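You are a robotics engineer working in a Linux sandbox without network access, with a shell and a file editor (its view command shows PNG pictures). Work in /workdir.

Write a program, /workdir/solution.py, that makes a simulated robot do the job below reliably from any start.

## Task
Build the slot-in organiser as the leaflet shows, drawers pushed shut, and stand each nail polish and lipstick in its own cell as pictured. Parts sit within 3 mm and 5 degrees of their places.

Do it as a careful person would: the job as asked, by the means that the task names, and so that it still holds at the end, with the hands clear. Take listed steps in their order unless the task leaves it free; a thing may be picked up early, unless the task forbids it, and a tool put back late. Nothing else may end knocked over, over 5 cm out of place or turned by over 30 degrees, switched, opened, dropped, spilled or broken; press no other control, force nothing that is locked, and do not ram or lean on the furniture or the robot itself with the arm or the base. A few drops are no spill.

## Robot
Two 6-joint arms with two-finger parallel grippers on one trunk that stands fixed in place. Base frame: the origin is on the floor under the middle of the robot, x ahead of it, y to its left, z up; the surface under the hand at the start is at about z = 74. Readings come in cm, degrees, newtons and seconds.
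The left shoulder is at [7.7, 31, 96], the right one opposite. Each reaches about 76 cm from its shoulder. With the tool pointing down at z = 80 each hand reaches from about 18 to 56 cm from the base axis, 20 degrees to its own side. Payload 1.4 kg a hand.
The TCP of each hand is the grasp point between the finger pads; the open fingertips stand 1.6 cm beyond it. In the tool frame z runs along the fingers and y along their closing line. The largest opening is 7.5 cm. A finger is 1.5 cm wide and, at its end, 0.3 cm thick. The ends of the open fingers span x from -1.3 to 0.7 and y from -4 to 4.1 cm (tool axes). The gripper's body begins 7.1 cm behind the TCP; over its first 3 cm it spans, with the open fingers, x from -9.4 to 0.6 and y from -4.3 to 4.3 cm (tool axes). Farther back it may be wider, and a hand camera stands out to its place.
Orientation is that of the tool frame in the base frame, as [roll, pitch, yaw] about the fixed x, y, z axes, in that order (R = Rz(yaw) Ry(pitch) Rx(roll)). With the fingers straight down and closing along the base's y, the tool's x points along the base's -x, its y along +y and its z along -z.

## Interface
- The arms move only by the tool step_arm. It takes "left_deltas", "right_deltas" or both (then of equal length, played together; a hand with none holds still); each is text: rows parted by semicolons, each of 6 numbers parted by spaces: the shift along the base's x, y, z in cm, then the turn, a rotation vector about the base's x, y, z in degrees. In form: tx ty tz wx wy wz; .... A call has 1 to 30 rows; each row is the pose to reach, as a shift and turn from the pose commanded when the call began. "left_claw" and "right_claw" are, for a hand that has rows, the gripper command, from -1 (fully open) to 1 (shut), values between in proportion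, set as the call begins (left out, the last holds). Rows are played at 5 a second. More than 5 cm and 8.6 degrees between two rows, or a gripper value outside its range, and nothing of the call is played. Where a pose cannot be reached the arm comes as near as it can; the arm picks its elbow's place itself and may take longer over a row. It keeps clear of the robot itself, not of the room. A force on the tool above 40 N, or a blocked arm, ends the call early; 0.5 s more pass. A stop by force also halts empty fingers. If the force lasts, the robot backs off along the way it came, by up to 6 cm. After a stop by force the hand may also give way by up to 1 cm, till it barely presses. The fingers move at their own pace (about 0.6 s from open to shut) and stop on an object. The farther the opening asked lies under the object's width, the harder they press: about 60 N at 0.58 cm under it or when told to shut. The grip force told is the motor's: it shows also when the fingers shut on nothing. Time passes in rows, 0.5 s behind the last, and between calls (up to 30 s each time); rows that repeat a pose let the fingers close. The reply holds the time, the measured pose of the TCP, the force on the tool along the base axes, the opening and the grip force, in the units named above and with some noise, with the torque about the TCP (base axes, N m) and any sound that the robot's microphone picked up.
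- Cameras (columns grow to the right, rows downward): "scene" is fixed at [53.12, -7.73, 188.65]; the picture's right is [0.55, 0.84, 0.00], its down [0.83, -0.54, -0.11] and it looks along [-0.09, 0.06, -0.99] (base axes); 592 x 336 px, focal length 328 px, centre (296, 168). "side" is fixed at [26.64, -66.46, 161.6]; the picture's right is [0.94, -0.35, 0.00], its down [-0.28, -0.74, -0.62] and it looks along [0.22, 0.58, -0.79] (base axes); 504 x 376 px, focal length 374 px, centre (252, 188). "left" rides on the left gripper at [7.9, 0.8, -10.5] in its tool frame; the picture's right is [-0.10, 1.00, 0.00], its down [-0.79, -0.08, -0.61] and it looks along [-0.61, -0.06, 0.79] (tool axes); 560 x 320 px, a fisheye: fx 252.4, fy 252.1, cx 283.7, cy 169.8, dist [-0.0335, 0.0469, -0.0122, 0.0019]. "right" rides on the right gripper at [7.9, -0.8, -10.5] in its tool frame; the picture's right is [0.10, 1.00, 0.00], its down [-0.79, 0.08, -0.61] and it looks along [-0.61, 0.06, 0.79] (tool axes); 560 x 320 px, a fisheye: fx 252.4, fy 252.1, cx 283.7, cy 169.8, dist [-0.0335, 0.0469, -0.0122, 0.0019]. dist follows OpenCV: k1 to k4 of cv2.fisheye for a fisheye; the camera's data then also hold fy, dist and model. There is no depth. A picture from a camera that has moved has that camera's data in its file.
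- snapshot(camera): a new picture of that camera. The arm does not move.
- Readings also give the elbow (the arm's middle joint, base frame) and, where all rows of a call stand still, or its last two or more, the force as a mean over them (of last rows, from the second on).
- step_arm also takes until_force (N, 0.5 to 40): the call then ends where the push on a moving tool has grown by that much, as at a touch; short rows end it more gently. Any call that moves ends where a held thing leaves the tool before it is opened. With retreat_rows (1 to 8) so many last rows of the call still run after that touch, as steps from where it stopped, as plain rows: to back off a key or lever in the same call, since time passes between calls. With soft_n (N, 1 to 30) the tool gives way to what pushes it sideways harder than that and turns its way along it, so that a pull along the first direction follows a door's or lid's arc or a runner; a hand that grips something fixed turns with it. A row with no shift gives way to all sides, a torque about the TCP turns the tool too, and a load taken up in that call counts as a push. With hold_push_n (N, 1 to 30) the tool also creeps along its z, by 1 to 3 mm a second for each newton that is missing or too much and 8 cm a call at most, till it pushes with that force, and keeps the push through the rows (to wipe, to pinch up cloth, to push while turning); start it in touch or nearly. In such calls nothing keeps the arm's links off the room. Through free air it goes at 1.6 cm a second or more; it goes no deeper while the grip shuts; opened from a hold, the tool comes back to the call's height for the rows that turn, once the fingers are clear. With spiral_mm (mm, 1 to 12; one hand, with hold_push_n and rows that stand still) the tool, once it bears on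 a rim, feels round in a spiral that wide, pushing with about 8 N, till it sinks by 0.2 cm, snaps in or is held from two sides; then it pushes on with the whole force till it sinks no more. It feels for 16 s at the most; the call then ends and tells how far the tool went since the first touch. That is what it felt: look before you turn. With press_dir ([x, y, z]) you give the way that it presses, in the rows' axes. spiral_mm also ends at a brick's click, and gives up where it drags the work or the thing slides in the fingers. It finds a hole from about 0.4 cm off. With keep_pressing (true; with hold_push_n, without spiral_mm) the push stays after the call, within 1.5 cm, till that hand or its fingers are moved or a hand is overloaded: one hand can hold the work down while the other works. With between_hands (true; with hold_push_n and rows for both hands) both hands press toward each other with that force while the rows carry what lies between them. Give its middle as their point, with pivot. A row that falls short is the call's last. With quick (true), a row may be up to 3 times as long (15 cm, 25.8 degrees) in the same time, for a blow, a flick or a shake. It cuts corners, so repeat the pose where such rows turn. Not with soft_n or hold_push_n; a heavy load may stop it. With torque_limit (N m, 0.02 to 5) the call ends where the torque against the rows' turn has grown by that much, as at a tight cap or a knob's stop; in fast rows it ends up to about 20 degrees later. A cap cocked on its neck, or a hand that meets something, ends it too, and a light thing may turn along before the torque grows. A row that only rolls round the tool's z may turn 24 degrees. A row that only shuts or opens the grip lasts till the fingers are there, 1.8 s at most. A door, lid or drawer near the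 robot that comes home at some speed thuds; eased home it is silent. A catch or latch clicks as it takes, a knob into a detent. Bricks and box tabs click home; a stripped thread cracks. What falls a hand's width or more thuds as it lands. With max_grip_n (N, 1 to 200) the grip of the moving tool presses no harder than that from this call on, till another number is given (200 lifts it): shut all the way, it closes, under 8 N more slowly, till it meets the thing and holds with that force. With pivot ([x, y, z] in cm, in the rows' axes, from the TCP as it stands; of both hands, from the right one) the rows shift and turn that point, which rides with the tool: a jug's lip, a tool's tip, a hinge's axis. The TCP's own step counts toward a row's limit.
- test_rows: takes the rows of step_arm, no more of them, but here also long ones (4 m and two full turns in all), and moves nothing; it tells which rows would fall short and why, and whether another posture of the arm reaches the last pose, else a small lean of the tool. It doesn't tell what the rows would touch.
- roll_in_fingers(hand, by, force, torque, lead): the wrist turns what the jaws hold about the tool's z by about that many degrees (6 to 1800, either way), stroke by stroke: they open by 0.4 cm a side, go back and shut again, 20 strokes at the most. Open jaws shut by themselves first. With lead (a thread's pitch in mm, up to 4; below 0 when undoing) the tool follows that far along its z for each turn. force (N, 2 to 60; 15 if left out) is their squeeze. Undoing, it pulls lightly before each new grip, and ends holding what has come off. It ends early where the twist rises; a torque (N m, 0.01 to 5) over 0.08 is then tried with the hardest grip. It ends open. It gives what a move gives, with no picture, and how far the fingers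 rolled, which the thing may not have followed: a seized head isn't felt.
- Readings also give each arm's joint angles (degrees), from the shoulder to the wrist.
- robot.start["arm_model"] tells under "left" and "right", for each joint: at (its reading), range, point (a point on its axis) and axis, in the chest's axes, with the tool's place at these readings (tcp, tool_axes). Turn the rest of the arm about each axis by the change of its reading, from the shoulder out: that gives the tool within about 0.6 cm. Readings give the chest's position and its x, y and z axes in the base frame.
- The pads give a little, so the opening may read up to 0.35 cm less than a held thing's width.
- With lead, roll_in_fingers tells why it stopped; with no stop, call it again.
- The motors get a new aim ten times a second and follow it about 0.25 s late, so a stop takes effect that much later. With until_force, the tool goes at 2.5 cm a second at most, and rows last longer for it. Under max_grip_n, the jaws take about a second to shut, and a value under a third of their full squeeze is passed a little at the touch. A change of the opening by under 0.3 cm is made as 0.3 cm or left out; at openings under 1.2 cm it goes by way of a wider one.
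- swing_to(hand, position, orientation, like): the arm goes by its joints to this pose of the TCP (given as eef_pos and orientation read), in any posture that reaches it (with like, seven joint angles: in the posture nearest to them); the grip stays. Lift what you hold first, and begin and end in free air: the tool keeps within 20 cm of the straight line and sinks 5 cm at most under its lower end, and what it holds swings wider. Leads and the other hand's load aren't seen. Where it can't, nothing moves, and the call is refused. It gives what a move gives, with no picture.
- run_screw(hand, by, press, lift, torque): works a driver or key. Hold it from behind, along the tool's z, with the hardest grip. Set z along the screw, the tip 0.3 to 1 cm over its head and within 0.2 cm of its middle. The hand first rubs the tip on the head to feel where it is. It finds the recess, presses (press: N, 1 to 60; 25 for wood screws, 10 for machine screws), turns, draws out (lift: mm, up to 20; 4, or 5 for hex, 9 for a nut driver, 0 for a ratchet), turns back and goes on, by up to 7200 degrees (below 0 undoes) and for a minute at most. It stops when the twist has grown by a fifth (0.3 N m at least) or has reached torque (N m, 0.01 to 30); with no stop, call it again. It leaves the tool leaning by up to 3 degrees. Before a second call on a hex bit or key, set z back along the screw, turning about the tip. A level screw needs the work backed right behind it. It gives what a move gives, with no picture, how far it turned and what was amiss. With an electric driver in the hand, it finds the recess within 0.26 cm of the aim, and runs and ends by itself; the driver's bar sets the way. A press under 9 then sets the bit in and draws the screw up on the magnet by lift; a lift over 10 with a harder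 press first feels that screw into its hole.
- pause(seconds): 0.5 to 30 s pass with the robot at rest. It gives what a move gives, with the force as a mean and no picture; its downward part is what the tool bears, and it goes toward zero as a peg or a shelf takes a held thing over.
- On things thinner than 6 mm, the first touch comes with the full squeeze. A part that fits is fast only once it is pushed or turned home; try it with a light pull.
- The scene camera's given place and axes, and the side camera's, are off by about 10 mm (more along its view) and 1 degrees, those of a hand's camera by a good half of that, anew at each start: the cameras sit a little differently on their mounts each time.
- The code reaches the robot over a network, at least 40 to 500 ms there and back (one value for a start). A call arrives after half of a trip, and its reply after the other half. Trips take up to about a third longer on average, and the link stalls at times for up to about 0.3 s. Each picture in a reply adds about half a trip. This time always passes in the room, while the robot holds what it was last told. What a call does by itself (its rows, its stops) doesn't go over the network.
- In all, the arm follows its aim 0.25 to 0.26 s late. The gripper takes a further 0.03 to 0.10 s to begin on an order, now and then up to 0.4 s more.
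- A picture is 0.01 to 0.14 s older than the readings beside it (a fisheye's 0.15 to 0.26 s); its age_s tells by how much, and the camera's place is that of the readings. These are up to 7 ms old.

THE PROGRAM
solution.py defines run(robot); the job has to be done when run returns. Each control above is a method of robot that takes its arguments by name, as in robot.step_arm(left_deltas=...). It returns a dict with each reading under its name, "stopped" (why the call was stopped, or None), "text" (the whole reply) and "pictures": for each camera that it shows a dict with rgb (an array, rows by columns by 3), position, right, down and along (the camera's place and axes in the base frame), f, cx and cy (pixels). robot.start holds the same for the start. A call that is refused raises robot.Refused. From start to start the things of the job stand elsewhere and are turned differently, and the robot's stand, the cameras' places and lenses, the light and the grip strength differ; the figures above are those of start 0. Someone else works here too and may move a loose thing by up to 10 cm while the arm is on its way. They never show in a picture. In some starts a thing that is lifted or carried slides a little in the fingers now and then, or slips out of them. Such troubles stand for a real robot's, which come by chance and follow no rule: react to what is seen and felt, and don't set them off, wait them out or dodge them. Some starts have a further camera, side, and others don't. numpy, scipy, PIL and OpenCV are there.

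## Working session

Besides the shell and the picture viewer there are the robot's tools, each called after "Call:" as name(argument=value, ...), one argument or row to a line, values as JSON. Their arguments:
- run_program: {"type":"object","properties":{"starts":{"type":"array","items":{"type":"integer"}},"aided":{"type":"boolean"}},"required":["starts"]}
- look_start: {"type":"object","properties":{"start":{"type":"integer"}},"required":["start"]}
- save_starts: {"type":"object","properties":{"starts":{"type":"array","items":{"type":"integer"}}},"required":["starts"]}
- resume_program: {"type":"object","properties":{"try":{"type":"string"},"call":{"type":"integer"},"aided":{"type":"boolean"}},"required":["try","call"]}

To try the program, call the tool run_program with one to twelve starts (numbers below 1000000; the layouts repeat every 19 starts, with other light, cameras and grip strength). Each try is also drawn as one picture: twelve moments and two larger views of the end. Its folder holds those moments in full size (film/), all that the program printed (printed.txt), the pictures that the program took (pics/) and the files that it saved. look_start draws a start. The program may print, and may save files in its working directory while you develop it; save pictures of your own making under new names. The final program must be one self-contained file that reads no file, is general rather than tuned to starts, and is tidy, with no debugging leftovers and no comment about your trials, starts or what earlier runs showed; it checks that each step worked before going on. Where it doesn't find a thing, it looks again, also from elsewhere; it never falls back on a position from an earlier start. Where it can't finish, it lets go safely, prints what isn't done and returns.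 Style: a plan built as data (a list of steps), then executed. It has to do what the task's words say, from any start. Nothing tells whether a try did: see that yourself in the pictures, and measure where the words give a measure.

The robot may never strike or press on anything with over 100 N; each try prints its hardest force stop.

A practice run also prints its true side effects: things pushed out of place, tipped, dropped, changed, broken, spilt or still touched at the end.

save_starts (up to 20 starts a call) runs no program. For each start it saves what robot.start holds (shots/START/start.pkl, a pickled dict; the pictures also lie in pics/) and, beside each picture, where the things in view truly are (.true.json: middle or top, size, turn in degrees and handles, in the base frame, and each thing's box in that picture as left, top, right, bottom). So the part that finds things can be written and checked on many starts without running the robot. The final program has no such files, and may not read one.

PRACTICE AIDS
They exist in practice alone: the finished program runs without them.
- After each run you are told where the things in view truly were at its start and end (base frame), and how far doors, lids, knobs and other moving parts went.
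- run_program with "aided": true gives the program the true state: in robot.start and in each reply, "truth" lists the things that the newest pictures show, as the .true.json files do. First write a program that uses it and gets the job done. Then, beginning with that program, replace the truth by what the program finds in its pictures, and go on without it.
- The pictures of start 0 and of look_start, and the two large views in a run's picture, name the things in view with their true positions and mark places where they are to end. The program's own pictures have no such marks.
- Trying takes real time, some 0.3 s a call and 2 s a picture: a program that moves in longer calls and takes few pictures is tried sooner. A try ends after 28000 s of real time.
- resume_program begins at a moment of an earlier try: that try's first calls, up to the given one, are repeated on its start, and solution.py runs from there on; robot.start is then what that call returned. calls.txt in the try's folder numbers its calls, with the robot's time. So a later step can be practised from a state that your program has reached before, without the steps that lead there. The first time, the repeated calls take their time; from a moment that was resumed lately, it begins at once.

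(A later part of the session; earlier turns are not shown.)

```bash
cd /workdir && cat src/60_world*
```

```text
# ----------------------------------------------------------------------------------------------
# What is known of the room, and the robot's moves and looks in it
# ----------------------------------------------------------------------------------------------

TABLE, TABLE_LENGTH, LONGEST_ROW = 74.0, 160.0, (4.8, 8.3)

# How far a thing may lie from where it is taken to be: deviations along and about its axes.
ROUGH = np.array([1.2, 1.2, 0.05, 0.2, 0.2, 4.0])
FALLEN = np.array([1.0, 1.0, 1.0, 9.0, 9.0, 6.0])
ALOFT = np.array([0.7, 0.7, 0.7, 3.0, 3.0, 3.0])
STANDING = np.array([0.3, 0.3, 0.05, 0.2, 0.2, 2.0])
IN_HAND = np.array([0.4, 0.05, 0.4, 1.2, 4.0, 1.0])
PINCHED = np.array([0.4, 0.15, 0.3, 4.0, 5.0, 1.5])
RAILED = np.array([0.3, 0.15, 0.03, 3.5, 0.2, 0.5])
LEANING = np.array([0.5, 0.15, 0.03, 7.0, 0.2, 0.5])
RUNNING = np.array([0.1, 0.8, 0.03, 0.2, 0.1, 1.0])
LET_GO = np.array([0.15, 0.15, 0.25, 1.5, 1.5, 1.0])
ON_FLOOR = np.array([0.3, 0.05, 0.02, 0.5, 1.0, 1.0])
SEATED = np.array([0.03, 0.03, 0.03, 0.3, 0.1, 0.1])
DENSITY = {"wood": 0.65, "white": 1.15, "rose": 1.0}


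class Failed(Exception):
    """A step that did not work out."""


class Blocked(Failed):
    """A move that the robot did not finish."""


class Thing:
    """A part: loose in the room, or riding at a pose on a hand or on another part. One that is upset may lie in any way."""

    def __init__(self, name, shape):
        self.name, self.shape = name, shape
        self.on, self.at, self.spread = None, None, np.zeros(6)
        self.pivot, self.ways, self.upset = np.eye(4), GRASPS.get(shape), False
        self.attempts, self.losses, self.missed, self.unchecked = 0, 0, [], None
        low, high = shape.hull
        self.middle = (low + high) / 2
        self.weight = DENSITY.get(shape.material, 0.8) * np.prod(np.diff(shape.boxes, axis=1), -1).sum() / 100
        self.balls = np.vstack([self._filled(b) for b in ([shape.hull] if isinstance(shape, Solid) else shape.boxes)])

    @staticmethod
    def _filled(b):
        radius = min(0.75, (b[1] - b[0]).min() / 2)
        marks = [np.linspace(low + radius, high - radius, math.ceil((high - low - 2 * radius) / 1.6 - 1e-6) + 1)
                 for low, high in b.T]
        return np.array([(*point, radius) for point in itertools.product(*marks)])

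    @property
    def T(self):
        return self.at if self.on is None else self.on.T @ self.at

    @property
    def centre(self):
        return apply(self.T, self.middle)

    @property
    def held(self):
        return isinstance(self.on, Arm)

    def stands(self, T):
        """Whether the thing is a bottle that is upright at a pose."""
        return isinstance(self.shape, Round) and tilt_of(T) < 1

    def rides_on(self, other):
        return self.on is other or isinstance(self.on, Thing) and self.on.rides_on(other)

    def put(self, on, at, spread, pivot=None, ways=None):
        """Sets where the thing is. Its spread counts about a pivot: the spot at which a hand holds it in one of some
        ways, else its origin, or level axes in its middle if it is upset."""
        self.on, self.at, self.spread, self.ways = on, np.array(at), np.array(spread, float), ways or GRASPS.get(self.shape)
        self.upset &= on is None
        self.pivot = pivot if self.held else pose(self.middle, at[:3, :3].T) if self.upset else np.eye(4)

    def unsettle(self, spread):
        """Widens the spread of a loose thing, which may have been moved a little."""
        if self.on is None:
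            self.spread = np.maximum(self.spread, ALOFT / 2.5 if self.upset else spread)


def gaps_to_boxes(balls, T, boxes):
    """The distance from each ball to the boxes of something that stands at T."""
    points = apply(inv(T), balls[:, :3])[:, None]
    beyond = np.maximum(boxes[:, 0] - points, points - boxes[:, 1])
    distance = np.linalg.norm(np.maximum(beyond, 0), axis=-1) + np.minimum(beyond.max(-1), 0)
    return distance.min(1) - balls[:, 3]


def gaps_to_balls(a, b):
    return (cdist(a[:, :3], b[:, :3]) - b[:, 3]).min(1) - a[:, 3]


class World:
    def __init__(self, robot):
        self.robot = robot
        self.left, self.right = self.arms = [Arm(name, robot.start) for name in ("left", "right")]
        self.things = {name: Thing(name, shape) for name, shape in SHAPES.items()}
        self.fixtures, self.lost, self.top, self.tints, self.scene_shift = [], [], None, {}, np.zeros(3)
        self.site, self.rack_home, self.rack_near, self.kept_free = None, None, None, np.zeros((0, 4))

    def __getitem__(self, name):
        return self.things[name]

    def other(self, arm):
        return self.left if arm is self.right else self.right

    def known(self):
        return [thing for thing in self.things.values() if thing.at is not None]

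    def trays(self):
        return [thing for thing in self.known() if thing.shape in (TRAY, RACK)]

    def small(self):
        """The bottles and drawers that stand about."""
        return [thing for thing in self.known() if thing.on is None and thing.name in POLISHES + LIPSTICKS + DRAWERS]

    def near(self, point, count=6, reach=22.0):
        """The things that stand next to a point."""
        things = [thing for thing in self.known() if not thing.held]
        far = {thing: gaps_to_boxes(np.r_[point, 0][None], thing.T, thing.shape.hull[None])[0] for thing in things}
        return [thing for thing in sorted(things, key=far.get)[:count] if far[thing] < reach]

    def shaded(self, thing):
        """Whether a thing is the base or a panel under the deck."""
        deck = self["deck"]
        below = thing.shape in (BASE, BACK, SIDE) and deck.at is not None and deck.centre[2] > thing.centre[2] + 2
        return below and np.linalg.norm(deck.centre - thing.centre) < 14

    def floor(self, point):
        """The height of what a thing stands on at a point."""
        on_tray = any((np.abs(apply(inv(tray.T), point)[:2]) < tray.shape.hull[1, :2]).all() for tray in self.trays())
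        return TABLE + TRAY_FLOOR * on_tray

    def on_table(self, points):
        """How far points lie inside the table's edge."""
        return -(points[..., :2] @ self.top[:, :2].T + self.top[:, 2]).max(-1)

    def play(self, arm, readings, push=(0, 0, 0), spot=(0, 0, 0), rest=0, claw=None, nudges=()):
        """Takes a hand through readings, one for each row, while its push changes to the one given; nudges add
        to the push row by row."""
        shares = np.r_[np.minimum(1, np.arange(1, len(readings) + 1) / min(len(readings), 5)), np.ones(rest)][:, None]
        pushes, spots = arm.push + shares * (push - arm.push), arm.spot + shares * (spot - arm.spot)
        pushes[:len(nudges)] += np.reshape(nudges, (-1, 3))
        rows = [arm.sent]
        for T in map(arm.command, list(readings) + [readings[-1]] * rest, pushes, spots):
            count = 1 + int(max(np.array(apart(rows[-1], T)) / LONGEST_ROW))
            rows += [blend(rows[-1], T, (k + 1) / count) for k in range(count)]
        arm.push, arm.spot, arm.aim = np.array(push, float), np.array(spot, float), readings[-1]
        for first in range(1, len(rows), 30):
            self._send(arm, rows[first:first + 30], claw)

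    def _send(self, arm, rows, claw):
        deltas = [np.r_[T[:3, 3] - arm.sent[:3, 3], rotvec(T[:3, :3] @ arm.sent[:3, :3].T)] for T in rows]
        arguments = {arm.name + "_deltas": ";".join(" ".join(f"{v:.4f}" for v in row) for row in deltas)}
        if claw is not None:
            arguments[arm.name + "_claw"] = claw
        try:
            reply = self.robot.step_arm(**arguments)
        except self.robot.Refused as refusal:
            arm.aim = arm.read.copy()
            raise Blocked(str(refusal)) from refusal
        for each in self.arms:
            each.take(reply)
        arm.sent = rows[-1]
        if reply["stopped"] or "as far as the arm can" in reply["text"]:
            arm.aim, arm.push, arm.trim, arm.adrift = arm.read.copy(), np.zeros(3), np.zeros(3), True
            arm.sent = arm.read.copy() if reply["stopped"] else arm.command(arm.read, arm.push, arm.spot)
            raise Blocked(reply["stopped"] or f"the {arm.name} arm could not go on")

    def move(self, arm, poses, pace=1.0, turning=4.0, rest=2, **pushing):
        """Moves a hand through true poses, on straight lines."""
        self.play(arm, paced(arm.aim, [arm.reading(T) for T in poses], pace, turning), rest=rest, **pushing)

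    def glide(self, arm, poses, pace=1.0, turning=4.0, learning=0.5):
        """Moves a hand through free air, and learns by how much it misses its aim."""
        self.move(arm, poses, pace, turning, rest=3)
        miss = arm.aim[:3, 3] - arm.read[:3, 3]
        if np.linalg.norm(miss) > 1.4:
            self.back_off(arm)
            raise Failed(f"something is in the way of the {arm.name} hand")
        arm.trim = np.clip(arm.trim + learning * miss, -0.7, 0.7)

    def back_off(self, arm):
        """Raises a hand into free air, and takes what it then misses its aim by as a drift of its command."""
        self.move(arm, [arm.within_reach(shift(z=2) @ arm.T)], 0.6, rest=3)
        arm.sent, arm.adrift = arm.read @ inv(arm.aim) @ arm.sent, False

    def relax(self, arm):
        """Lets a hand stay where it has got to, without pushing."""
        self.play(arm, [blend(arm.aim, arm.read, share) for share in (0.5, 1)], rest=1)

    def grip(self, arm, opening):
        """Sets the fingers to an opening; at 0 they shut on what is between them."""
        if not opening or abs(opening - arm.opening) > 0.3:
            claw = float(np.clip(1 - 2 * opening / 7.55, -1, 1))
            self.play(arm, [arm.aim], arm.push, arm.spot, rest=1 if opening > arm.opening else 3, claw=claw)

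    def picture(self, camera, balance=False):
        picture = Picture(self.robot.snapshot(camera=camera)["pictures"][camera])
        if balance:
            self.tints.setdefault(camera, []).extend(table_tint(picture))
        if self.tints.get(camera):
            picture.balance(np.median(self.tints[camera], 0))
        return picture

    def calibrate(self, arm, pictures):
        """Finds where a hand's camera sits, from the outline of its fingers at given openings."""
        node, tool, fit = Node(arm.given_mount), Node(np.eye(4)), Fit()
        fit.tie(node, None, arm.given_mount, [0.55, 0.55, 0.55, 0.45, 0.45, 0.45])
        for picture, opening in pictures:
            fit.see(Body(picture, node), [Body(Fingers(opening), tool)])
        fit.sweep(40).sweep(10).refine()
        arm.mount = node.T
        return fit.support()[0] > 0.8

    def gaps(self, balls, but=()):
        """For each ball the distance (up to 5) to the table, the walls, the trunk and what no hand holds."""
        least = np.min([balls[:, 2] - balls[:, 3] - TABLE, trunk_gaps(balls, balls[:, 3]) + 0.5]
                       + [arm.wall_gaps(balls, balls[:, 3]) for arm in self.arms], 0)
        return self.gaps_to_things(balls, but, least)

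    def gaps_to_things(self, balls, but=(), least=5.0):
        least = np.minimum(least, np.full(len(balls), 5.0))
        for thing in self.known() + self.fixtures:
            if thing not in but and not thing.held:
                T = thing.T
                close = gaps_to_boxes(balls, T, thing.shape.hull[None]) < least
                least[close] = np.minimum(least[close], gaps_to_boxes(balls[close], T, thing.shape.boxes))
        return least

    def implausible(self, thing, T):
        """How far a thing at a pose would sink into others, float over them or lie beyond the table's edge."""
        gap = self.gaps(moved(T, thing.balls), [thing] + self.fixtures).min()
        return ramp(-gap, 0.3, 1.5) + ramp(gap, 0.8, 4.0) + ramp(self.on_table(apply(T, thing.middle)), 0, -3)

    def room(self, poses, balls, but=()):
        """The least gap that balls riding on each of many poses leave to what stands about."""
        points = np.swapaxes(poses[:, :3, :3] @ balls[:, :3].T, 1, 2) + poses[:, None, :3, 3]
        every = np.c_[points.reshape(-1, 3), np.tile(balls[:, 3], len(poses))]
        return self.gaps(every, but).reshape(len(poses), len(balls)).min(1)

    def look(self, arms, things):
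        """Takes a picture with each of these hands and fits the hands and these things to them."""
        return sighting(self, {arm: self.hand_picture(arm) for arm in arms}, things)

    def hand_picture(self, arm, balance=False):
        picture = self.picture(arm.name, balance)
        arm.read = picture.T @ inv(arm.given_mount)
        return picture


class Sight:
    """Pictures of the hands' cameras taken at one moment, and what they tell about hands and things. With `wider`
    over 1, the hands and what they hold are sought farther from where they are taken to be."""

    def __init__(self, world, pictures, things, wider=1.0):
        self.world, self.wider = world, wider
        self.things = [thing for thing in things if thing.at is not None]
        self.nodes = {each: Node(each.T) for each in world.arms + world.known()}
        self.views = {arm: Body(picture, self.nodes[arm], arm.mount) for arm, picture in pictures.items()}
        self.bodies = {thing: Body(thing.shape, self.nodes[thing], shaded=world.shaded(thing)) for thing in world.known()}
        near = [thing for thing in world.known() if thing not in self.things
                and any(np.linalg.norm(thing.centre - other.centre) < 22 for other in self.things)]
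        self.screens = [self.bodies[thing] for thing in near]
        self.screens += [Body(Gripper(arm.opening), self.nodes[arm]) for arm in world.arms]
        self.last, self.alone, self.shown, self.strays = None, {}, {}, []

    def _see(self, fit, arms, things, bodies=None):
        rest = [self.bodies[thing] for thing in self.things if thing not in things]
        for arm in arms:
            fit.see(self.views[arm], bodies or [self.bodies[thing] for thing in things], rest + self.screens)
        return fit

    def _sweep(self, fit, mover, radius, tries):
        """Sweeps for a hand or a thing, and takes along what rides on it."""
        before = self.nodes[mover].T
        for reach in (radius, 20)[:1 + (radius > 45)]:
            fit.sweep(round(reach), tries)
        for thing in self.bodies:
            if thing.rides_on(mover):
                self.nodes[thing].T = self.nodes[mover].T @ inv(before) @ self.nodes[thing].T

    def _spread(self, thing):
        if thing in self.strays:
            return FALLEN if thing.upset else ROUGH * (1.2, 1.2, 1, 1, 1, 1.5)
        widest = np.minimum(4 * thing.spread, IN_HAND * self.wider / 1.5)
        return np.maximum(thing.spread, widest) if thing.held and self.wider > 1 else thing.spread

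    def _tie(self, fit, thing):
        fit.tie(self.nodes[thing], self.nodes.get(thing.on), thing.at, self._spread(thing), thing.pivot)

    def _sweep_hand(self, arm):
        standing = [thing for thing in self.things if not thing.held]
        loose = min([thing.spread[:2].max() for thing in standing if thing.on is None], default=0.0)
        spread = arm.spread(self.wider) + rotated(np.diag([loose, loose, 0, 0, 0, loose * 2]) ** 2, arm.read[:3, :3].T)
        size, fit = math.sqrt(np.diag(spread) @ [1, 1, 1, 0.1, 0.1, 0.1] / 3), Fit()
        fit.tie(self.nodes[arm], None, arm.T, spread)
        self._see(fit, [arm], standing)
        if arm.holds in self.things:
            held = Body(arm.holds.shape, self.nodes[arm], inv(self.nodes[arm].T) @ self.nodes[arm.holds].T)
            self._see(fit, [other for other in self.views if other is not arm], [arm.holds], [held])
        if size > 0.1:
            self._sweep(fit, arm, min(70, 8 + 30 * size), 1200 if self.wider == 1 else 3600)

    def _sweep_thing(self, thing, arms):
        spread, fit = self._spread(thing), Fit()
        size = spread[:3].max() + 0.1 * spread[3:].max()
        if size > 0.35:
            self._tie(fit, thing)
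            self._sweep(self._see(fit, arms, [thing]), thing, min(40, 6 + 20 * size), 600)

    def fit(self):
        """Sweeps for each hand, then for each uncertain thing, and refines all together. A loose thing that does not
        show among others that do is sought farther off."""
        for arm in sorted(self.views, key=lambda each: each.holds is not None):
            if arm.holds in self.things and len(self.views) > 1:
                self._sweep_thing(arm.holds, [arm])
            self._sweep_hand(arm)
        for thing in self.things:
            if thing.held or len(self.things) > 1:
                self._sweep_thing(thing, self.views)
        self.settle()
        if any(self.sure(thing, 30) for thing in self.things if not thing.held):
            self.strays = [thing for thing in self.things
                           if thing.on is None and self.shown[thing][0] < 0.5 and self.shown[thing][1] > 20]
        for thing in self.strays:
            self._sweep_thing(thing, self.views)
        return self.settle() if self.strays else self

    def settle(self):
        self.last = fit = Fit()
        for arm in self.views:
            fit.tie(self.nodes[arm], None, arm.T, arm.spread(self.wider))
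        for thing in self.things:
            self._tie(fit, thing)
        self._see(fit, self.views, self.things).refine()
        self.alone = {thing: fit.support(self.bodies[thing]) for thing in self.things}
        for thing in self.things:
            shares, pieces = np.array([self.alone[each] for each in self.things if each is thing or each.rides_on(thing)]).T
            self.shown[thing] = (shares @ pieces / max(pieces.sum(), 1e-6), pieces.sum())
        return self

    def borne_out(self):
        """How well the worst of the pictures, and what the hands hold, agree with the fit."""
        shares = [self.last.support(view=view) for view in self.views.values()]
        shares += [np.add(self.shown[thing], (0.25 * isinstance(thing.shape, Round), 0))
                   for thing in self.things if thing.held]
        return min([share for share, pieces in shares if pieces > 15], default=0.0)

    def merit(self):
        """By how many pieces the fit is borne out rather than not."""
        share, pieces = self.last.support()
        return (share - 0.45) * pieces

    def sure(self, thing, pieces=15):
        """Whether a thing, with what it carries, showed where it was fitted."""
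        least = (0.42 if isinstance(thing.shape, Round) else 0.58) + 0.1 * (thing in self.strays)
        return (np.array([self.shown[thing], self.alone[thing]]) > [(least, pieces), (0.7, 40)]).all(1).any()

    def placed(self, arm):
        """Whether the pictures tell where a hand is: by what it sees, or by what it is seen to hold."""
        shares = [self.last.support(self.bodies[thing], self.views[arm]) for thing in self.things if not thing.held]
        shares += [self.last.support(self.bodies[arm.holds], view) for other, view in self.views.items()
                   if arm.holds in self.things and other is not arm and self.placed(other)]
        return self.last.support(view=self.views[arm])[0] > 0.45 and any(s > 0.62 and n > 15 for s, n in shares)

    def adopt(self):
        """Takes over the hands and the things that were well seen."""
        for arm in filter(self.placed, self.views):
            arm.learn(self.nodes[arm].T, self.last.doubt(self.nodes[arm]))
        for thing in filter(self.sure, self.things):
            node = self.nodes[thing]
            thing.at = node.T if thing.on is None else inv(self.nodes[thing.on].T) @ node.T
            if thing.on is None:
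                to_pivot = adjoint(inv(thing.pivot))
                left = np.sqrt(np.diag(to_pivot @ self.last.doubt(node) @ to_pivot.T))
                thing.spread = np.minimum(self._spread(thing), np.maximum(left, [0.1, 0.1, 0.03, 0.1, 0.1, 0.4]))
            elif thing.held and len(self.views) > 1:
                thing.spread = np.minimum(thing.spread, IN_HAND / 2.5)
        return self


def sighting(world, pictures, things):
    """The best fit to some pictures; one that agrees with nothing is left out."""
    sight = Sight(world, pictures, things).fit()
    if sight.borne_out() < 0.68:
        wide = Sight(world, pictures, things, 2.5).fit()
        sight = wide if wide.last.support()[0] > sight.last.support()[0] + 0.04 else sight
    good = {arm: picture for arm, picture in pictures.items() if arm.holds or sight.placed(arm)}
    return sighting(world, good, things) if 0 < len(good) < len(pictures) else sight
```

```bash
cd /workdir && cat src/65_find* src/70_grasp*
```

```text
# ----------------------------------------------------------------------------------------------
# Finding things in a whole picture
# ----------------------------------------------------------------------------------------------

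WORK_AREA = box(20, 85, -80, 70, 0, 0)[:, :2]
TABLE_COLOUR = np.array([138.0, 150.0, 147.0], np.float32)


def table_tint(picture):
    """How the table's colour in a picture differs from its true one; nothing if little of the table shows."""
    spots = apply(inv(picture.T), list(itertools.product(range(38, 80), range(-70, 70), [TABLE])))
    pixels = picture.project(spots)
    colours = picture.colours(pixels[picture.inside(pixels) & (spots[:, 2] > 1)])
    colours = colours[(colours.max(1) > 80) & (colours[:, 0] < 1.15 * colours[:, 1])]
    if len(colours) < 500:
        return []
    usual = np.median(colours, 0)
    for _ in range(6):
        ratio = np.log((colours + 1) / (usual + 1))
        level = ratio.mean(1)
        weight = np.exp(-((ratio - level[:, None]) ** 2).sum(1) / 0.06**2 - (level / 0.35) ** 2) + 1e-9
        usual = weight @ colours / weight.sum()
    return [(usual / TABLE_COLOUR).astype(np.float32)]


def disc(radius):
    return cv2.getStructuringElement(cv2.MORPH_ELLIPSE, (2 * radius + 1,) * 2)


class Search:
    """One picture taken from a known place, and the parts of it that are hidden or already accounted for."""

    def __init__(self, world, picture, T):
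        self.world, self.picture, self.T, self.back = world, picture, T, inv(T)
        self.view = Body(picture, Node(T))
        self.pixels = np.stack(np.meshgrid(*map(np.arange, picture.size)), -1)
        ground = self.ground(self.pixels, TABLE + 2)[..., :2]
        self.area = picture.inside(self.pixels, 1) & ((ground > WORK_AREA[0]) & (ground < WORK_AREA[1])).all(-1)
        self.screens = [Body(Gripper(arm.opening), Node(arm.T)) for arm in world.arms]
        self.hidden = ~picture.inside(self.pixels, 1)
        self.taken, self.owned = np.zeros((2, *self.area.shape), bool)
        for arm, screen in zip(world.arms, self.screens):
            for lump in screen.what.lumps:
                self.hidden |= self.mask(apply(arm.T, lump.points), 2)
            for ball in arm.balls(arm.T, arm.opening):
                if ball[3] > 2 and np.linalg.norm(ball[:3] - T[:3, 3]) > 18:
                    self.hidden |= self.mask(ball[:3] + 0.75 * ball[3] * corners(box(-1, 1, -1, 1, -1, 1)))

    def ground(self, pixels, height):
        """Where the rays of pixels meet a level plane."""
        rays = self.picture.rays(pixels) @ self.T[:3, :3].T
        return self.T[:3, 3] + rays * (height - self.T[2, 3]) / np.minimum(rays[..., 2:], -0.05)

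    def figure(self, points):
        """The outline, in pixels, of the convex body round points of the room."""
        P = apply(self.back, points)
        if self.picture.fisheye:
            P = ((P[:, None] + P) / 2).reshape(-1, 3)
        P = P[P[:, 2] > 0.5]
        return cv2.convexHull(self.picture.project(P).astype(np.float32))[:, 0] if len(P) > 2 else None

    def mask(self, points, wider=0):
        mask, figure = np.zeros(self.area.shape, np.uint8), self.figure(points)
        if figure is not None:
            cv2.fillConvexPoly(mask, np.rint(np.clip(figure, -3000, 3000)).astype(np.int32), 1)
        return cv2.dilate(mask, disc(wider)) > 0

    def claim(self, thing):
        """Marks the pixels that a known thing may cover as taken, and those that have its colour too as owned."""
        points = thing.shape.skin if isinstance(thing.shape, Round) else corners(thing.shape.hull)
        if thing in self.world.fixtures:
            points = (thing.shape.skin - thing.middle) * (0.8, 0.8, 0.6) + thing.middle
            points = points[ConvexHull(points).vertices]
        mask = self.mask(apply(thing.T, points), 1)
        self.taken |= mask
        self.owned[mask] |= likeness(thing.shape.material, self.picture.rgb[mask]) > 0.2

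    def from_above(self, image, height):
        """An image of the picture laid out on a level plane: one cell for each centimetre of x and y."""
        spots = np.stack(np.meshgrid(np.arange(100), np.arange(200) - 100, [height], indexing="ij"), -1)[:, :, 0]
        P = apply(self.back, spots)
        pixels = self.picture.project(P)
        shown = self.picture.inside(pixels, 1) & (P[..., 2] > 1)
        return np.uint8(shown & (self.picture.colours(pixels, np.float32(image * ~self.hidden)) > 0.5))

    def table(self):
        """The cells of the table that show bare."""
        bare = cv2.morphologyEx(self.from_above(likeness("table", self.picture.rgb), TABLE), cv2.MORPH_OPEN, disc(1))
        patches, count = ndimage.label(bare)
        large = 1 + np.flatnonzero(ndimage.sum(bare, patches, range(1, count + 1)) > 150)
        return np.argwhere(np.isin(patches, large)) - (0, 100)

    def fixtures(self):
        """Boxes round the large pale things on the table."""
        rgb = self.picture.rgb
        pale = (rgb.max(-1) > 100) & (likeness("table", rgb) < 0.3) & (likeness("wood", rgb) < 0.6) & ~self.taken
        cells = self.from_above(pale & (likeness("rose", rgb) < 0.5), TABLE + 3)
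        cells *= self.world.on_table(np.moveaxis(np.indices(cells.shape), 0, -1) - (0, 100)) > 2
        cells = cv2.morphologyEx(cv2.morphologyEx(cells, cv2.MORPH_OPEN, disc(1)), cv2.MORPH_CLOSE, disc(2))
        found = []
        for outline in cv2.findContours(cells, cv2.RETR_EXTERNAL, cv2.CHAIN_APPROX_SIMPLE)[0]:
            if np.prod(cv2.minAreaRect(outline)[1]) > 480:
                filled = np.argwhere(cv2.fillConvexPoly(np.zeros_like(cells), cv2.convexHull(outline), 1)) - (0, 100)
                strips = [filled[filled[:, 0] // 3 == row] for row in np.unique(filled[:, 0] // 3)]
                boxes = [np.c_[[strip.min(0) - 0.5, strip.max(0) + 0.5], [0, 11]] for strip in strips]
                found.append(Thing("fixture", Solid("white", boxes, spacing=9)))
                found[-1].put(None, shift(z=TABLE), np.zeros(6))
        return found

    def colouring(self, thing):
        """How much each pixel that is not accounted for looks like a thing, and which pixels are accounted for."""
        like = likeness(thing.shape.material, self.picture.rgb)
        unknown = self.hidden | self.taken & (self.owned | (like < 0.5) | (not thing.upset))
        return np.float32(like * ~unknown), unknown

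    def filling(self, thing, T):
        """How well the figure of a thing at a pose fills a patch of its colour, and how much of the figure shows."""
        (like, unknown), points = self.colouring(thing), apply(T, thing.shape.skin)
        figure = self.mask(points)
        inside, ring = figure & ~unknown, self.mask(points, 7) & ~self.mask(points, 2) & ~unknown
        return like[inside].sum() / (inside.sum() + 1) - like[ring].sum() / (ring.sum() + 1), inside.sum() / (figure.sum() + 1)

    def guesses(self, thing, stances):
        """Poses at which the thing's figure fills a patch of its colour, the best first, with their merits."""
        like, unknown = self.colouring(thing)
        seeds = like
        if thing.shape.material == "dark":
            like = np.float32((1 - likeness("table", self.picture.rgb)) * ~unknown)
        inner = np.where(unknown, np.float32(0.4), like)
        patches, _ = ndimage.label(ndimage.binary_dilation((seeds > 0.5) & self.area))
        found = []
        for index, place in enumerate(ndimage.find_objects(patches), 1):
            patch = self.pixels[place][(patches[place] == index) & (seeds[place] > 0.5)]
            for stance, yaws in stances:
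                found += self._laid(thing, stance, yaws, patch, inner, like)
        return sorted(found, key=lambda guess: -guess[0])

    def _laid(self, thing, stance, yaws, patch, inner, like):
        middle = apply(stance, thing.shape.skin.mean(0))
        centre = self.ground(patch.mean(0), TABLE + middle[2])
        rim = max(2, round(0.8 * self.picture.f[0] / np.linalg.norm(centre - self.T[:3, 3])))
        found = []
        for yaw in yaws:
            T = flat(*centre, yaw) @ pose(-middle) @ stance
            figure = self.figure(apply(T, thing.shape.skin))
            if figure is None or not 0.15 < len(patch) / (cv2.contourArea(figure) + 1) < 8:
                continue
            corner = np.floor(figure.min(0)).astype(int) - rim
            size = np.ceil(figure.max(0)).astype(int) + rim + 1 - corner
            stencil = np.zeros(size[::-1], np.uint8)
            cv2.fillConvexPoly(stencil, np.rint((figure - corner) * 16).astype(np.int32), 1, shift=4)
            ring = cv2.dilate(stencil, disc(rim)) - stencil
            play = np.abs(np.ptp(patch, axis=0) - np.ptp(figure, axis=0)).astype(int) // 2 + 2 * rim + size // 6
            merit = 0
            for image, kernel, sign in ((inner, cv2.erode(stencil, np.ones((2, 2))), 1), (like, ring, -1)):
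                window = cv2.warpAffine(image, np.c_[np.eye(2), play - corner], tuple((size + 2 * play).tolist()))
                merit += sign * cv2.matchTemplate(window, np.float32(kernel / max(1, kernel.sum())), cv2.TM_CCORR)
            _, best, _, at = cv2.minMaxLoc(merit)
            found.append((best, pose(self.ground(patch.mean(0) + at - play, centre[2]) - centre) @ T))
        return found

    def fitted(self, thing, T, others=()):
        """A pose drawn onto the edges in this picture and in those of other searches, and the share of its edges
        that they bear out."""
        node, free = Node(T), thing.upset and not thing.stands(T)
        screens = [Body(other.shape, Node(other.T)) for other in self.world.near(T[:3, 3]) if other is not thing and free]
        for spread, radius in [(1.3 * FALLEN, 30), (FALLEN / 2, 12)] if free else [([0.6, 0.6, 0.02, 0.1, 0.1, 5], 8)]:
            fit = Fit()
            fit.tie(node, None, node.T, spread, pose(thing.middle, node.T[:3, :3].T))
            for search in (self, *others):
                view = Body(search.picture, Node(search.T))
                fit.see(view, [Body(thing.shape, node)], search.screens + screens * (radius < 30))
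                if search is not self:
                    fit.tie(view.node, None, search.T, [0.15, 0.15, 0.15, 0.3, 0.3, 0.3])
            fit.sweep(radius, 600 if free else 300).refine((2.0, 1.2, 0.8, 0.6)[:2 if radius == 30 else 4])
        return node.T, fit.support()[0]

    def finds(self, thing, stances, near=None, within=1e3, others=()):
        """Poses for a thing, each with its merit (2 at best)."""
        tried = []
        for merit, T in self.guesses(thing, stances):
            if merit < 0.3 or len(tried) > 3 + 6 * thing.upset:
                break
            middle = apply(T, thing.middle)
            close = near is None or np.linalg.norm(middle[:2] - near[:2]) < within
            if close and all(max(apart(T, U) / np.array([2, 25])) > 1 for U in tried):
                tried.append(T)
                rise = (self.world.floor(middle) - TABLE) * (thing.shape.material != "dark")
                T, support = self.fitted(thing, pose((middle - self.T[:3, 3]) * rise / (middle[2] - self.T[2, 3])) @ T, others)
                if thing.upset:
                    fills, shown = np.transpose([search.filling(thing, T) for search in (self, *others)])
                    merit = fills @ shown / max(shown.sum(), 0.7) - self.world.implausible(thing, T)
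                yield merit + support, T

    def find(self, thing, stances, **where):
        """The best of them, or None."""
        return max(self.finds(thing, stances, **where), key=lambda each: each[0], default=None)

    def share(self, material, thing):
        """Where the pixels of a material lie that show on a tray, in the tray's axes."""
        shown = self.mask(apply(thing.T, thing.shape.skin)) & ~self.hidden & (likeness(material, self.picture.rgb) > 0.5)
        return apply(inv(thing.T), self.ground(self.pixels[shown], TABLE + 3))

    def sample(self, thing, T, points):
        """The colours at points of a thing that stands at T, or None if they are mostly out of sight. A knob cannot
        be told from what stands behind it."""
        P = apply(self.back @ T, points)
        pixels = self.picture.project(P)
        shown = self.picture.inside(pixels) & (P[:, 2] > 1) & ~thing.shape.hides(apply(inv(T), self.T[:3, 3]), points)
        shown &= self.picture.colours(pixels, np.float32(self.hidden | self.taken & (thing.shape is DRAWER))) < 0.1
        for other in self.world.near(T[:3, 3]):
            if other is not thing:
                shown &= ~other.shape.hides(apply(inv(other.T), self.T[:3, 3]), apply(inv(other.T) @ T, points))
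        return self.picture.colours(pixels[shown]) if shown.mean() > 0.3 else None

    def facing(self, thing, T):
        """How well the picture agrees that a thing faces as it does at T, by its knob, label, groove or band; 0 if
        these are out of sight."""
        along = np.linspace(-1, 1, 20)[:, None] * (1, 0, 0)
        if thing.name in [*RAILS, *POLISHES]:
            return 0.0
        if isinstance(thing.shape, Round):
            side = 1.12 * unit(apply(inv(T), self.T[:3, 3]) * (1, 1, 0))
            mark, plain = (side + (z + 0.7 * along[:, :1]) * UP for z in (BAND, thing.shape.hull[1, 2] - BAND))
        elif thing.shape is DRAWER:
            mark, plain = 0.4 * along + (0, -4.5, 2.92), 0.5 * along + 2.2 * np.sign(along) + (0, -4.5, 2.92)
        elif thing.shape is DECK:
            mark, plain = 2.6 * along + (0, -4.72, 2.3), 1.5 * along + 5.5 * np.sign(along) + (0, -4.72, 2.3)
        else:
            mark, plain = (8 * along + (0, y, BASE_TOP + 0.02) for y in (GROOVE_Y, GROOVE_Y + 1.2))
        mark, plain = self.sample(thing, T, mark), self.sample(thing, T, plain)
        if mark is None or plain is None:
            return 0.0
        if isinstance(thing.shape, Round):
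            return (np.ptp(mark, axis=0).sum() - np.ptp(plain, axis=0).sum()) / plain.mean(0).sum()
        if thing.shape is DRAWER:
            return likeness("wood", mark).mean() - likeness("wood", plain).mean() - 0.2
        return 0.85 - np.median(mark[:, 0]) / np.median(plain[:, 0])


# ----------------------------------------------------------------------------------------------
# Ways to hold each kind of part
# ----------------------------------------------------------------------------------------------


def grasp(at, yaw=0.0, lean=0.0, slant=0.0):
    """The tool's pose with the fingertips at a pose. At yaw 0 the fingers close along y; they lean in the plane
    of their pads and slant out of it."""
    return at @ turn(z=yaw) @ turn(x=slant) @ turn(y=lean) @ DOWN @ shift(z=-TIP)


def spot(point, facing=(0, 0, 0), cost=0.0):
    """A place for the fingertips, with its cost: the hand comes down along its z and closes along its y."""
    return pose(point, rot(facing)), cost


class Grasps:
    """The grasps of one kind of part at some spots; turns are those that leave the part alike. Fingers that slant turn
    the part as they shut, which may press its far edge down by no more than the dip. Grounded fingertips stand on
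    their spot with their lowest corner."""

    def __init__(self, shape, spots, width, opening, slant=0, turns=(0,), ease=1.0, dip=np.inf, grounded=False, apart=5):
        self.width, self.opening = width, opening
        bulk, fingers = (hand_balls(opening)[(hand_balls(opening)[:, 3] > 1) == big] for big in (True, False))
        rows = [(at @ shift(z=0.65 * grounded * abs(math.sin(lean * RAD))), flip, lean, cost + (lean / 18) ** 2)
                for at, cost in spots for flip in (0, 180)[:1 + (len(turns) < 3)] for lean in range(-40, 41, apart)]
        rows = [row for row in rows if gaps_to_boxes(moved(grasp(*row[:3]), bulk), np.eye(4), shape.boxes).min() > 0.6]
        slants = np.linspace(-slant, slant, 9 if slant else 1)
        self.spots, self.costs = np.array([row[0] for row in rows]), np.array([row[3] for row in rows])
        self.held = np.array([grasp(*row[:3]) for row in rows])
        self.taken = np.array([[grasp(*row[:3], angle) for angle in slants] for row in rows])
        gaps = [[gaps_to_boxes(moved(T, fingers), np.eye(4), shape.boxes).min() for T in row] for row in self.taken]
        dips = np.array([[-apply(T @ inv(held), corners(shape.hull))[:, 2].min() for T in row]
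                         for held, row in zip(self.held, self.taken)])
        self.slant_costs = np.where(dips > dip, np.inf, (slants / 7) ** 2 / ease + 6 * ramp(np.array(gaps), 0.1, -0.4))
        self.turns = np.array([turn(z=angle) for angle in turns])


def along_top(xs, z):
    return [spot((x, 0, z), cost=0.15 * abs(x)) for x in xs]


def flat_rescues(shape, xs, turns=(0,)):
    """A flat part is pinched across its height from either face, or by its faces from below or at an end."""
    length, thick, height = np.ptp(shape.hull, axis=0)
    edges = [spot((x, side * deep, height / 2), (90 * side, 0, 0), cost + 0.2 * (length / 2 - abs(x)))
             for x in xs for side in (-1, 1) for deep, cost in ((thick / 2, 1), (thick / 2 + 0.7, 0))]
    faces = [spot((x, 0, 1.1), (0, 180, 0)) for x in xs]
    faces += [spot((side * (length / 2 - 0.9), 0, height / 2), (0, 90 * side, 0)) for side in (-1, 1)]
    return [Grasps(shape, edges, height, min(OPEN, height + 1.6), 0, turns, grounded=True, apart=8),
            Grasps(shape, faces, thick, thick + 1.6, 12, turns, apart=10)]


def round_rescue(shape, heights, width, beyond):
    """A bottle is pinched from the side, with the fingertips a little beyond its axis."""
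    spots = [spot((-side * beyond, 0, z), (0, 90 * side, 0)) for z in heights for side in (-1, 1)]
    return Grasps(shape, spots, width, width + 1.1, 0, range(0, 360, 10), grounded=True, apart=10)


# The base is held by the lip outside a groove, with one finger in that groove.
LIPS = [spot((x, 5.04, GROOVE_FLOOR), cost=0.1 * abs(x)) for x in (-6, 0, 6)]
LIPS += [spot((x, y, GROOVE_FLOOR), (0, 0, 90), 0.6) for x in (-10.24, 10.24) for y in (-2.5, 1)]
BOTH_WAYS, ALL_ROUND = (0, 180), range(0, 360, 15)
GRASPS = {
    BACK: Grasps(BACK, along_top((-6, -3, 0, 3, 6), 4.0), 0.6, 3.0, 12, BOTH_WAYS),
    SIDE: Grasps(SIDE, along_top((-2.5, 0, 1.2), 4.0), 0.6, 3.0, 12),
    LONG: Grasps(LONG, along_top((-6.5, -2.2, 2.2, 6.5), 1.8), 0.4, 2.5, 12, BOTH_WAYS),
    SHORT: Grasps(SHORT, along_top((-2.1, 2.1), 1.9), 0.4, 2.5, 12, BOTH_WAYS),
    DECK: Grasps(DECK, [spot((x, -4.3, 1.7), cost=0.4 * abs(x)) for x in (-2.2, 0, 2.2)], 0.8, 3.2, 36, ease=6, dip=1.7),
    DRAWER: Grasps(DRAWER, [spot((0, -3.17, 3.15))], 0.3, 2.8, 24, ease=3, dip=1.7),
    BASE: Grasps(BASE, LIPS, 1.6, 2.4, 8, grounded=True),
    RACK: Grasps(RACK, [spot((0, RAILS["middle divider"][2], TRAY_FLOOR))], 1.4, 3.0, 16),
    **{SHAPES[name]: Grasps(SHAPES[name], along_top([0], 5.8), 1.48, 3.6, 0, ALL_ROUND) for name in POLISHES},
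    **{SHAPES[name]: Grasps(SHAPES[name], along_top([0], 5.2), 2.2, 4.0, 0, ALL_ROUND) for name in LIPSTICKS}}

# Further grasps for parts that have fallen; they do not serve at the part's place.
RESCUES = {
    BACK: flat_rescues(BACK, (-7.5, -4, 0, 4, 7.5), BOTH_WAYS), SIDE: flat_rescues(SIDE, (-3.8, 2.2)),
    LONG: flat_rescues(LONG, (-7.5, -2.2, 2.2, 7.5), BOTH_WAYS), SHORT: flat_rescues(SHORT, (-3.2, 3.2), BOTH_WAYS),
    DECK: [], DRAWER: [],
    **{SHAPES[name]: [round_rescue(SHAPES[name], [1.8], 3.06, 0.6), round_rescue(SHAPES[name], [6.4], 1.48, 0.6)]
       for name in POLISHES},
    **{SHAPES[name]: [round_rescue(SHAPES[name], [1.4, 5.6], 2.2, 0.6)] for name in LIPSTICKS}}

# How far a planned pose keeps from the limits of reach: if there is a choice, as a rule, and at a pinch.
AMPLE, SPARE, BARELY = 2.2, 0.7, 0.1

# A way to carry a part: the arm, the grasp, and the part's turn and the slant as it is taken and its turn as it is set.
Hold = collections.namedtuple("Hold", "cost arm ways index take slant give")


def strain(arm, poses, lift=0.0, margin=SPARE):
    """How much it costs an arm to be at true poses, and above them by a lift; infinite where it cannot."""
    slack = arm.slack(arm.reading(poses))
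    if lift:
        slack = np.minimum(slack, arm.slack(arm.reading(shift(z=lift) @ poses)))
    lowest = (poses[..., 2, :3] @ BULK[:, :3].T - BULK[:, 3]).min(-1) + poses[..., 2, 3]
    return np.where((slack > margin) & (lowest > TABLE), 2.0 / np.maximum(slack - margin + SPARE, SPARE) ** 2, np.inf)


def taking(arm, ways, T, margin=SPARE):
    """The costs of taking a part that stands at one pose or many, by turn, grasp and slant."""
    poses = T[..., None, None, None, :, :] @ (ways.turns[:, None, None] @ ways.taken)
    return 2 * strain(arm, poses, 2, min(margin, 2.0)) + ways.slant_costs


def giving(arm, ways, frames, courses, margin=SPARE):
    """The costs of bringing a part along the easiest of some courses (lists of offsets from one frame or many), by
    turn and grasp."""
    frames, held = frames[..., None, None, :, :], ways.turns[:, None] @ ways.held
    costs = [np.max([strain(arm, frames @ (at @ held), 0, margin) for at in course], 0) for course in courses]
    return 4 * np.min(costs, 0)


def shyness(thing, grips):
    """A cost for grips that are like those with which a thing was missed."""
    return sum(5 * ramp(np.einsum("...ij,ij->...", grips[..., :3, :3], grip[:3, :3]), 2.85, 3) for grip in thing.missed)


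def crowding(world, costs, poses, opening, but):
    """Adds to finite costs for a hand that comes close to other things; infinite where it touches them."""
    costs, finite = costs.copy(), np.isfinite(costs)
    if finite.any():
        balls = hand_balls(opening)
        fingers, bulk = (world.room(poses[finite], balls[(balls[:, 3] > 1.5) == big], but) for big in (False, True))
        gap = np.minimum(fingers, bulk)
        costs[finite] += np.where(gap > 0.1, 0.8 / np.maximum(gap, 0.1) + 5 * ramp(bulk, 1.8, 0), np.inf)
    return costs


def cheapest(arm, ways, take, give):
    """The hold with the least sum of the costs of taking and giving."""
    total = take.min((0, 2)) + give.min(0) + ways.costs
    index = np.argmin(total)
    turned, slant = np.unravel_index(np.argmin(take[:, index]), take[:, index].shape)
    return Hold(total[index], arm, ways, index, ways.turns[turned], slant, ways.turns[np.argmin(give[:, index])])


def best_of(holds):
    return min((hold for hold in holds if np.isfinite(hold.cost)), key=lambda hold: hold.cost, default=None)


def choose(world, thing, frame, courses, but=(), margin=SPARE):
    """The best way to carry a thing from where it stands along a course in a frame, or None."""
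    ways, holds, but = GRASPS[thing.shape], [], [thing, *but]
    grips = ways.turns[:, None, None] @ ways.taken
    for arm in world.arms:
        take = taking(arm, ways, thing.T, margin) + shyness(thing, grips)
        give = giving(arm, ways, frame, courses, margin)
        rough = take.min((0, 2)) + give.min(0) + ways.costs
        idle = np.argsort(rough)[min(40, np.isfinite(rough).sum()):]
        take[:, idle], give[:, idle] = np.inf, np.inf
        for back in (0, 4):
            take = crowding(world, take, thing.T @ grips @ shift(z=-back), ways.opening, but)
        for at in (courses[0][0], courses[0][-1]):
            give = crowding(world, give, frame @ at @ ways.turns[:, None] @ ways.held, ways.width + 1.2, but)
        holds.append(cheapest(arm, ways, take, give))
    return best_of(holds)


def choose_rescue(world, thing, T, but=()):
    """The best way to take up a thing that lies at a pose, or None. The fingertips may end on what it lies on."""
    holds = []
    for arm, ways in itertools.product(world.arms, [GRASPS[thing.shape]] + RESCUES[thing.shape]):
        grips = ways.turns[:, None, None] @ ways.taken
        take = taking(arm, ways, T, 2 * BARELY) + shyness(thing, grips) + 4 * (1 + (T @ grips)[..., 2, 2])
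        for back in (0.35, 3, 6):
            take = crowding(world, take, T @ grips @ shift(z=-back), ways.opening, [thing, *but])
        holds.append(cheapest(arm, ways, take, np.zeros((1, len(ways.costs)))))
    return best_of(holds)
```

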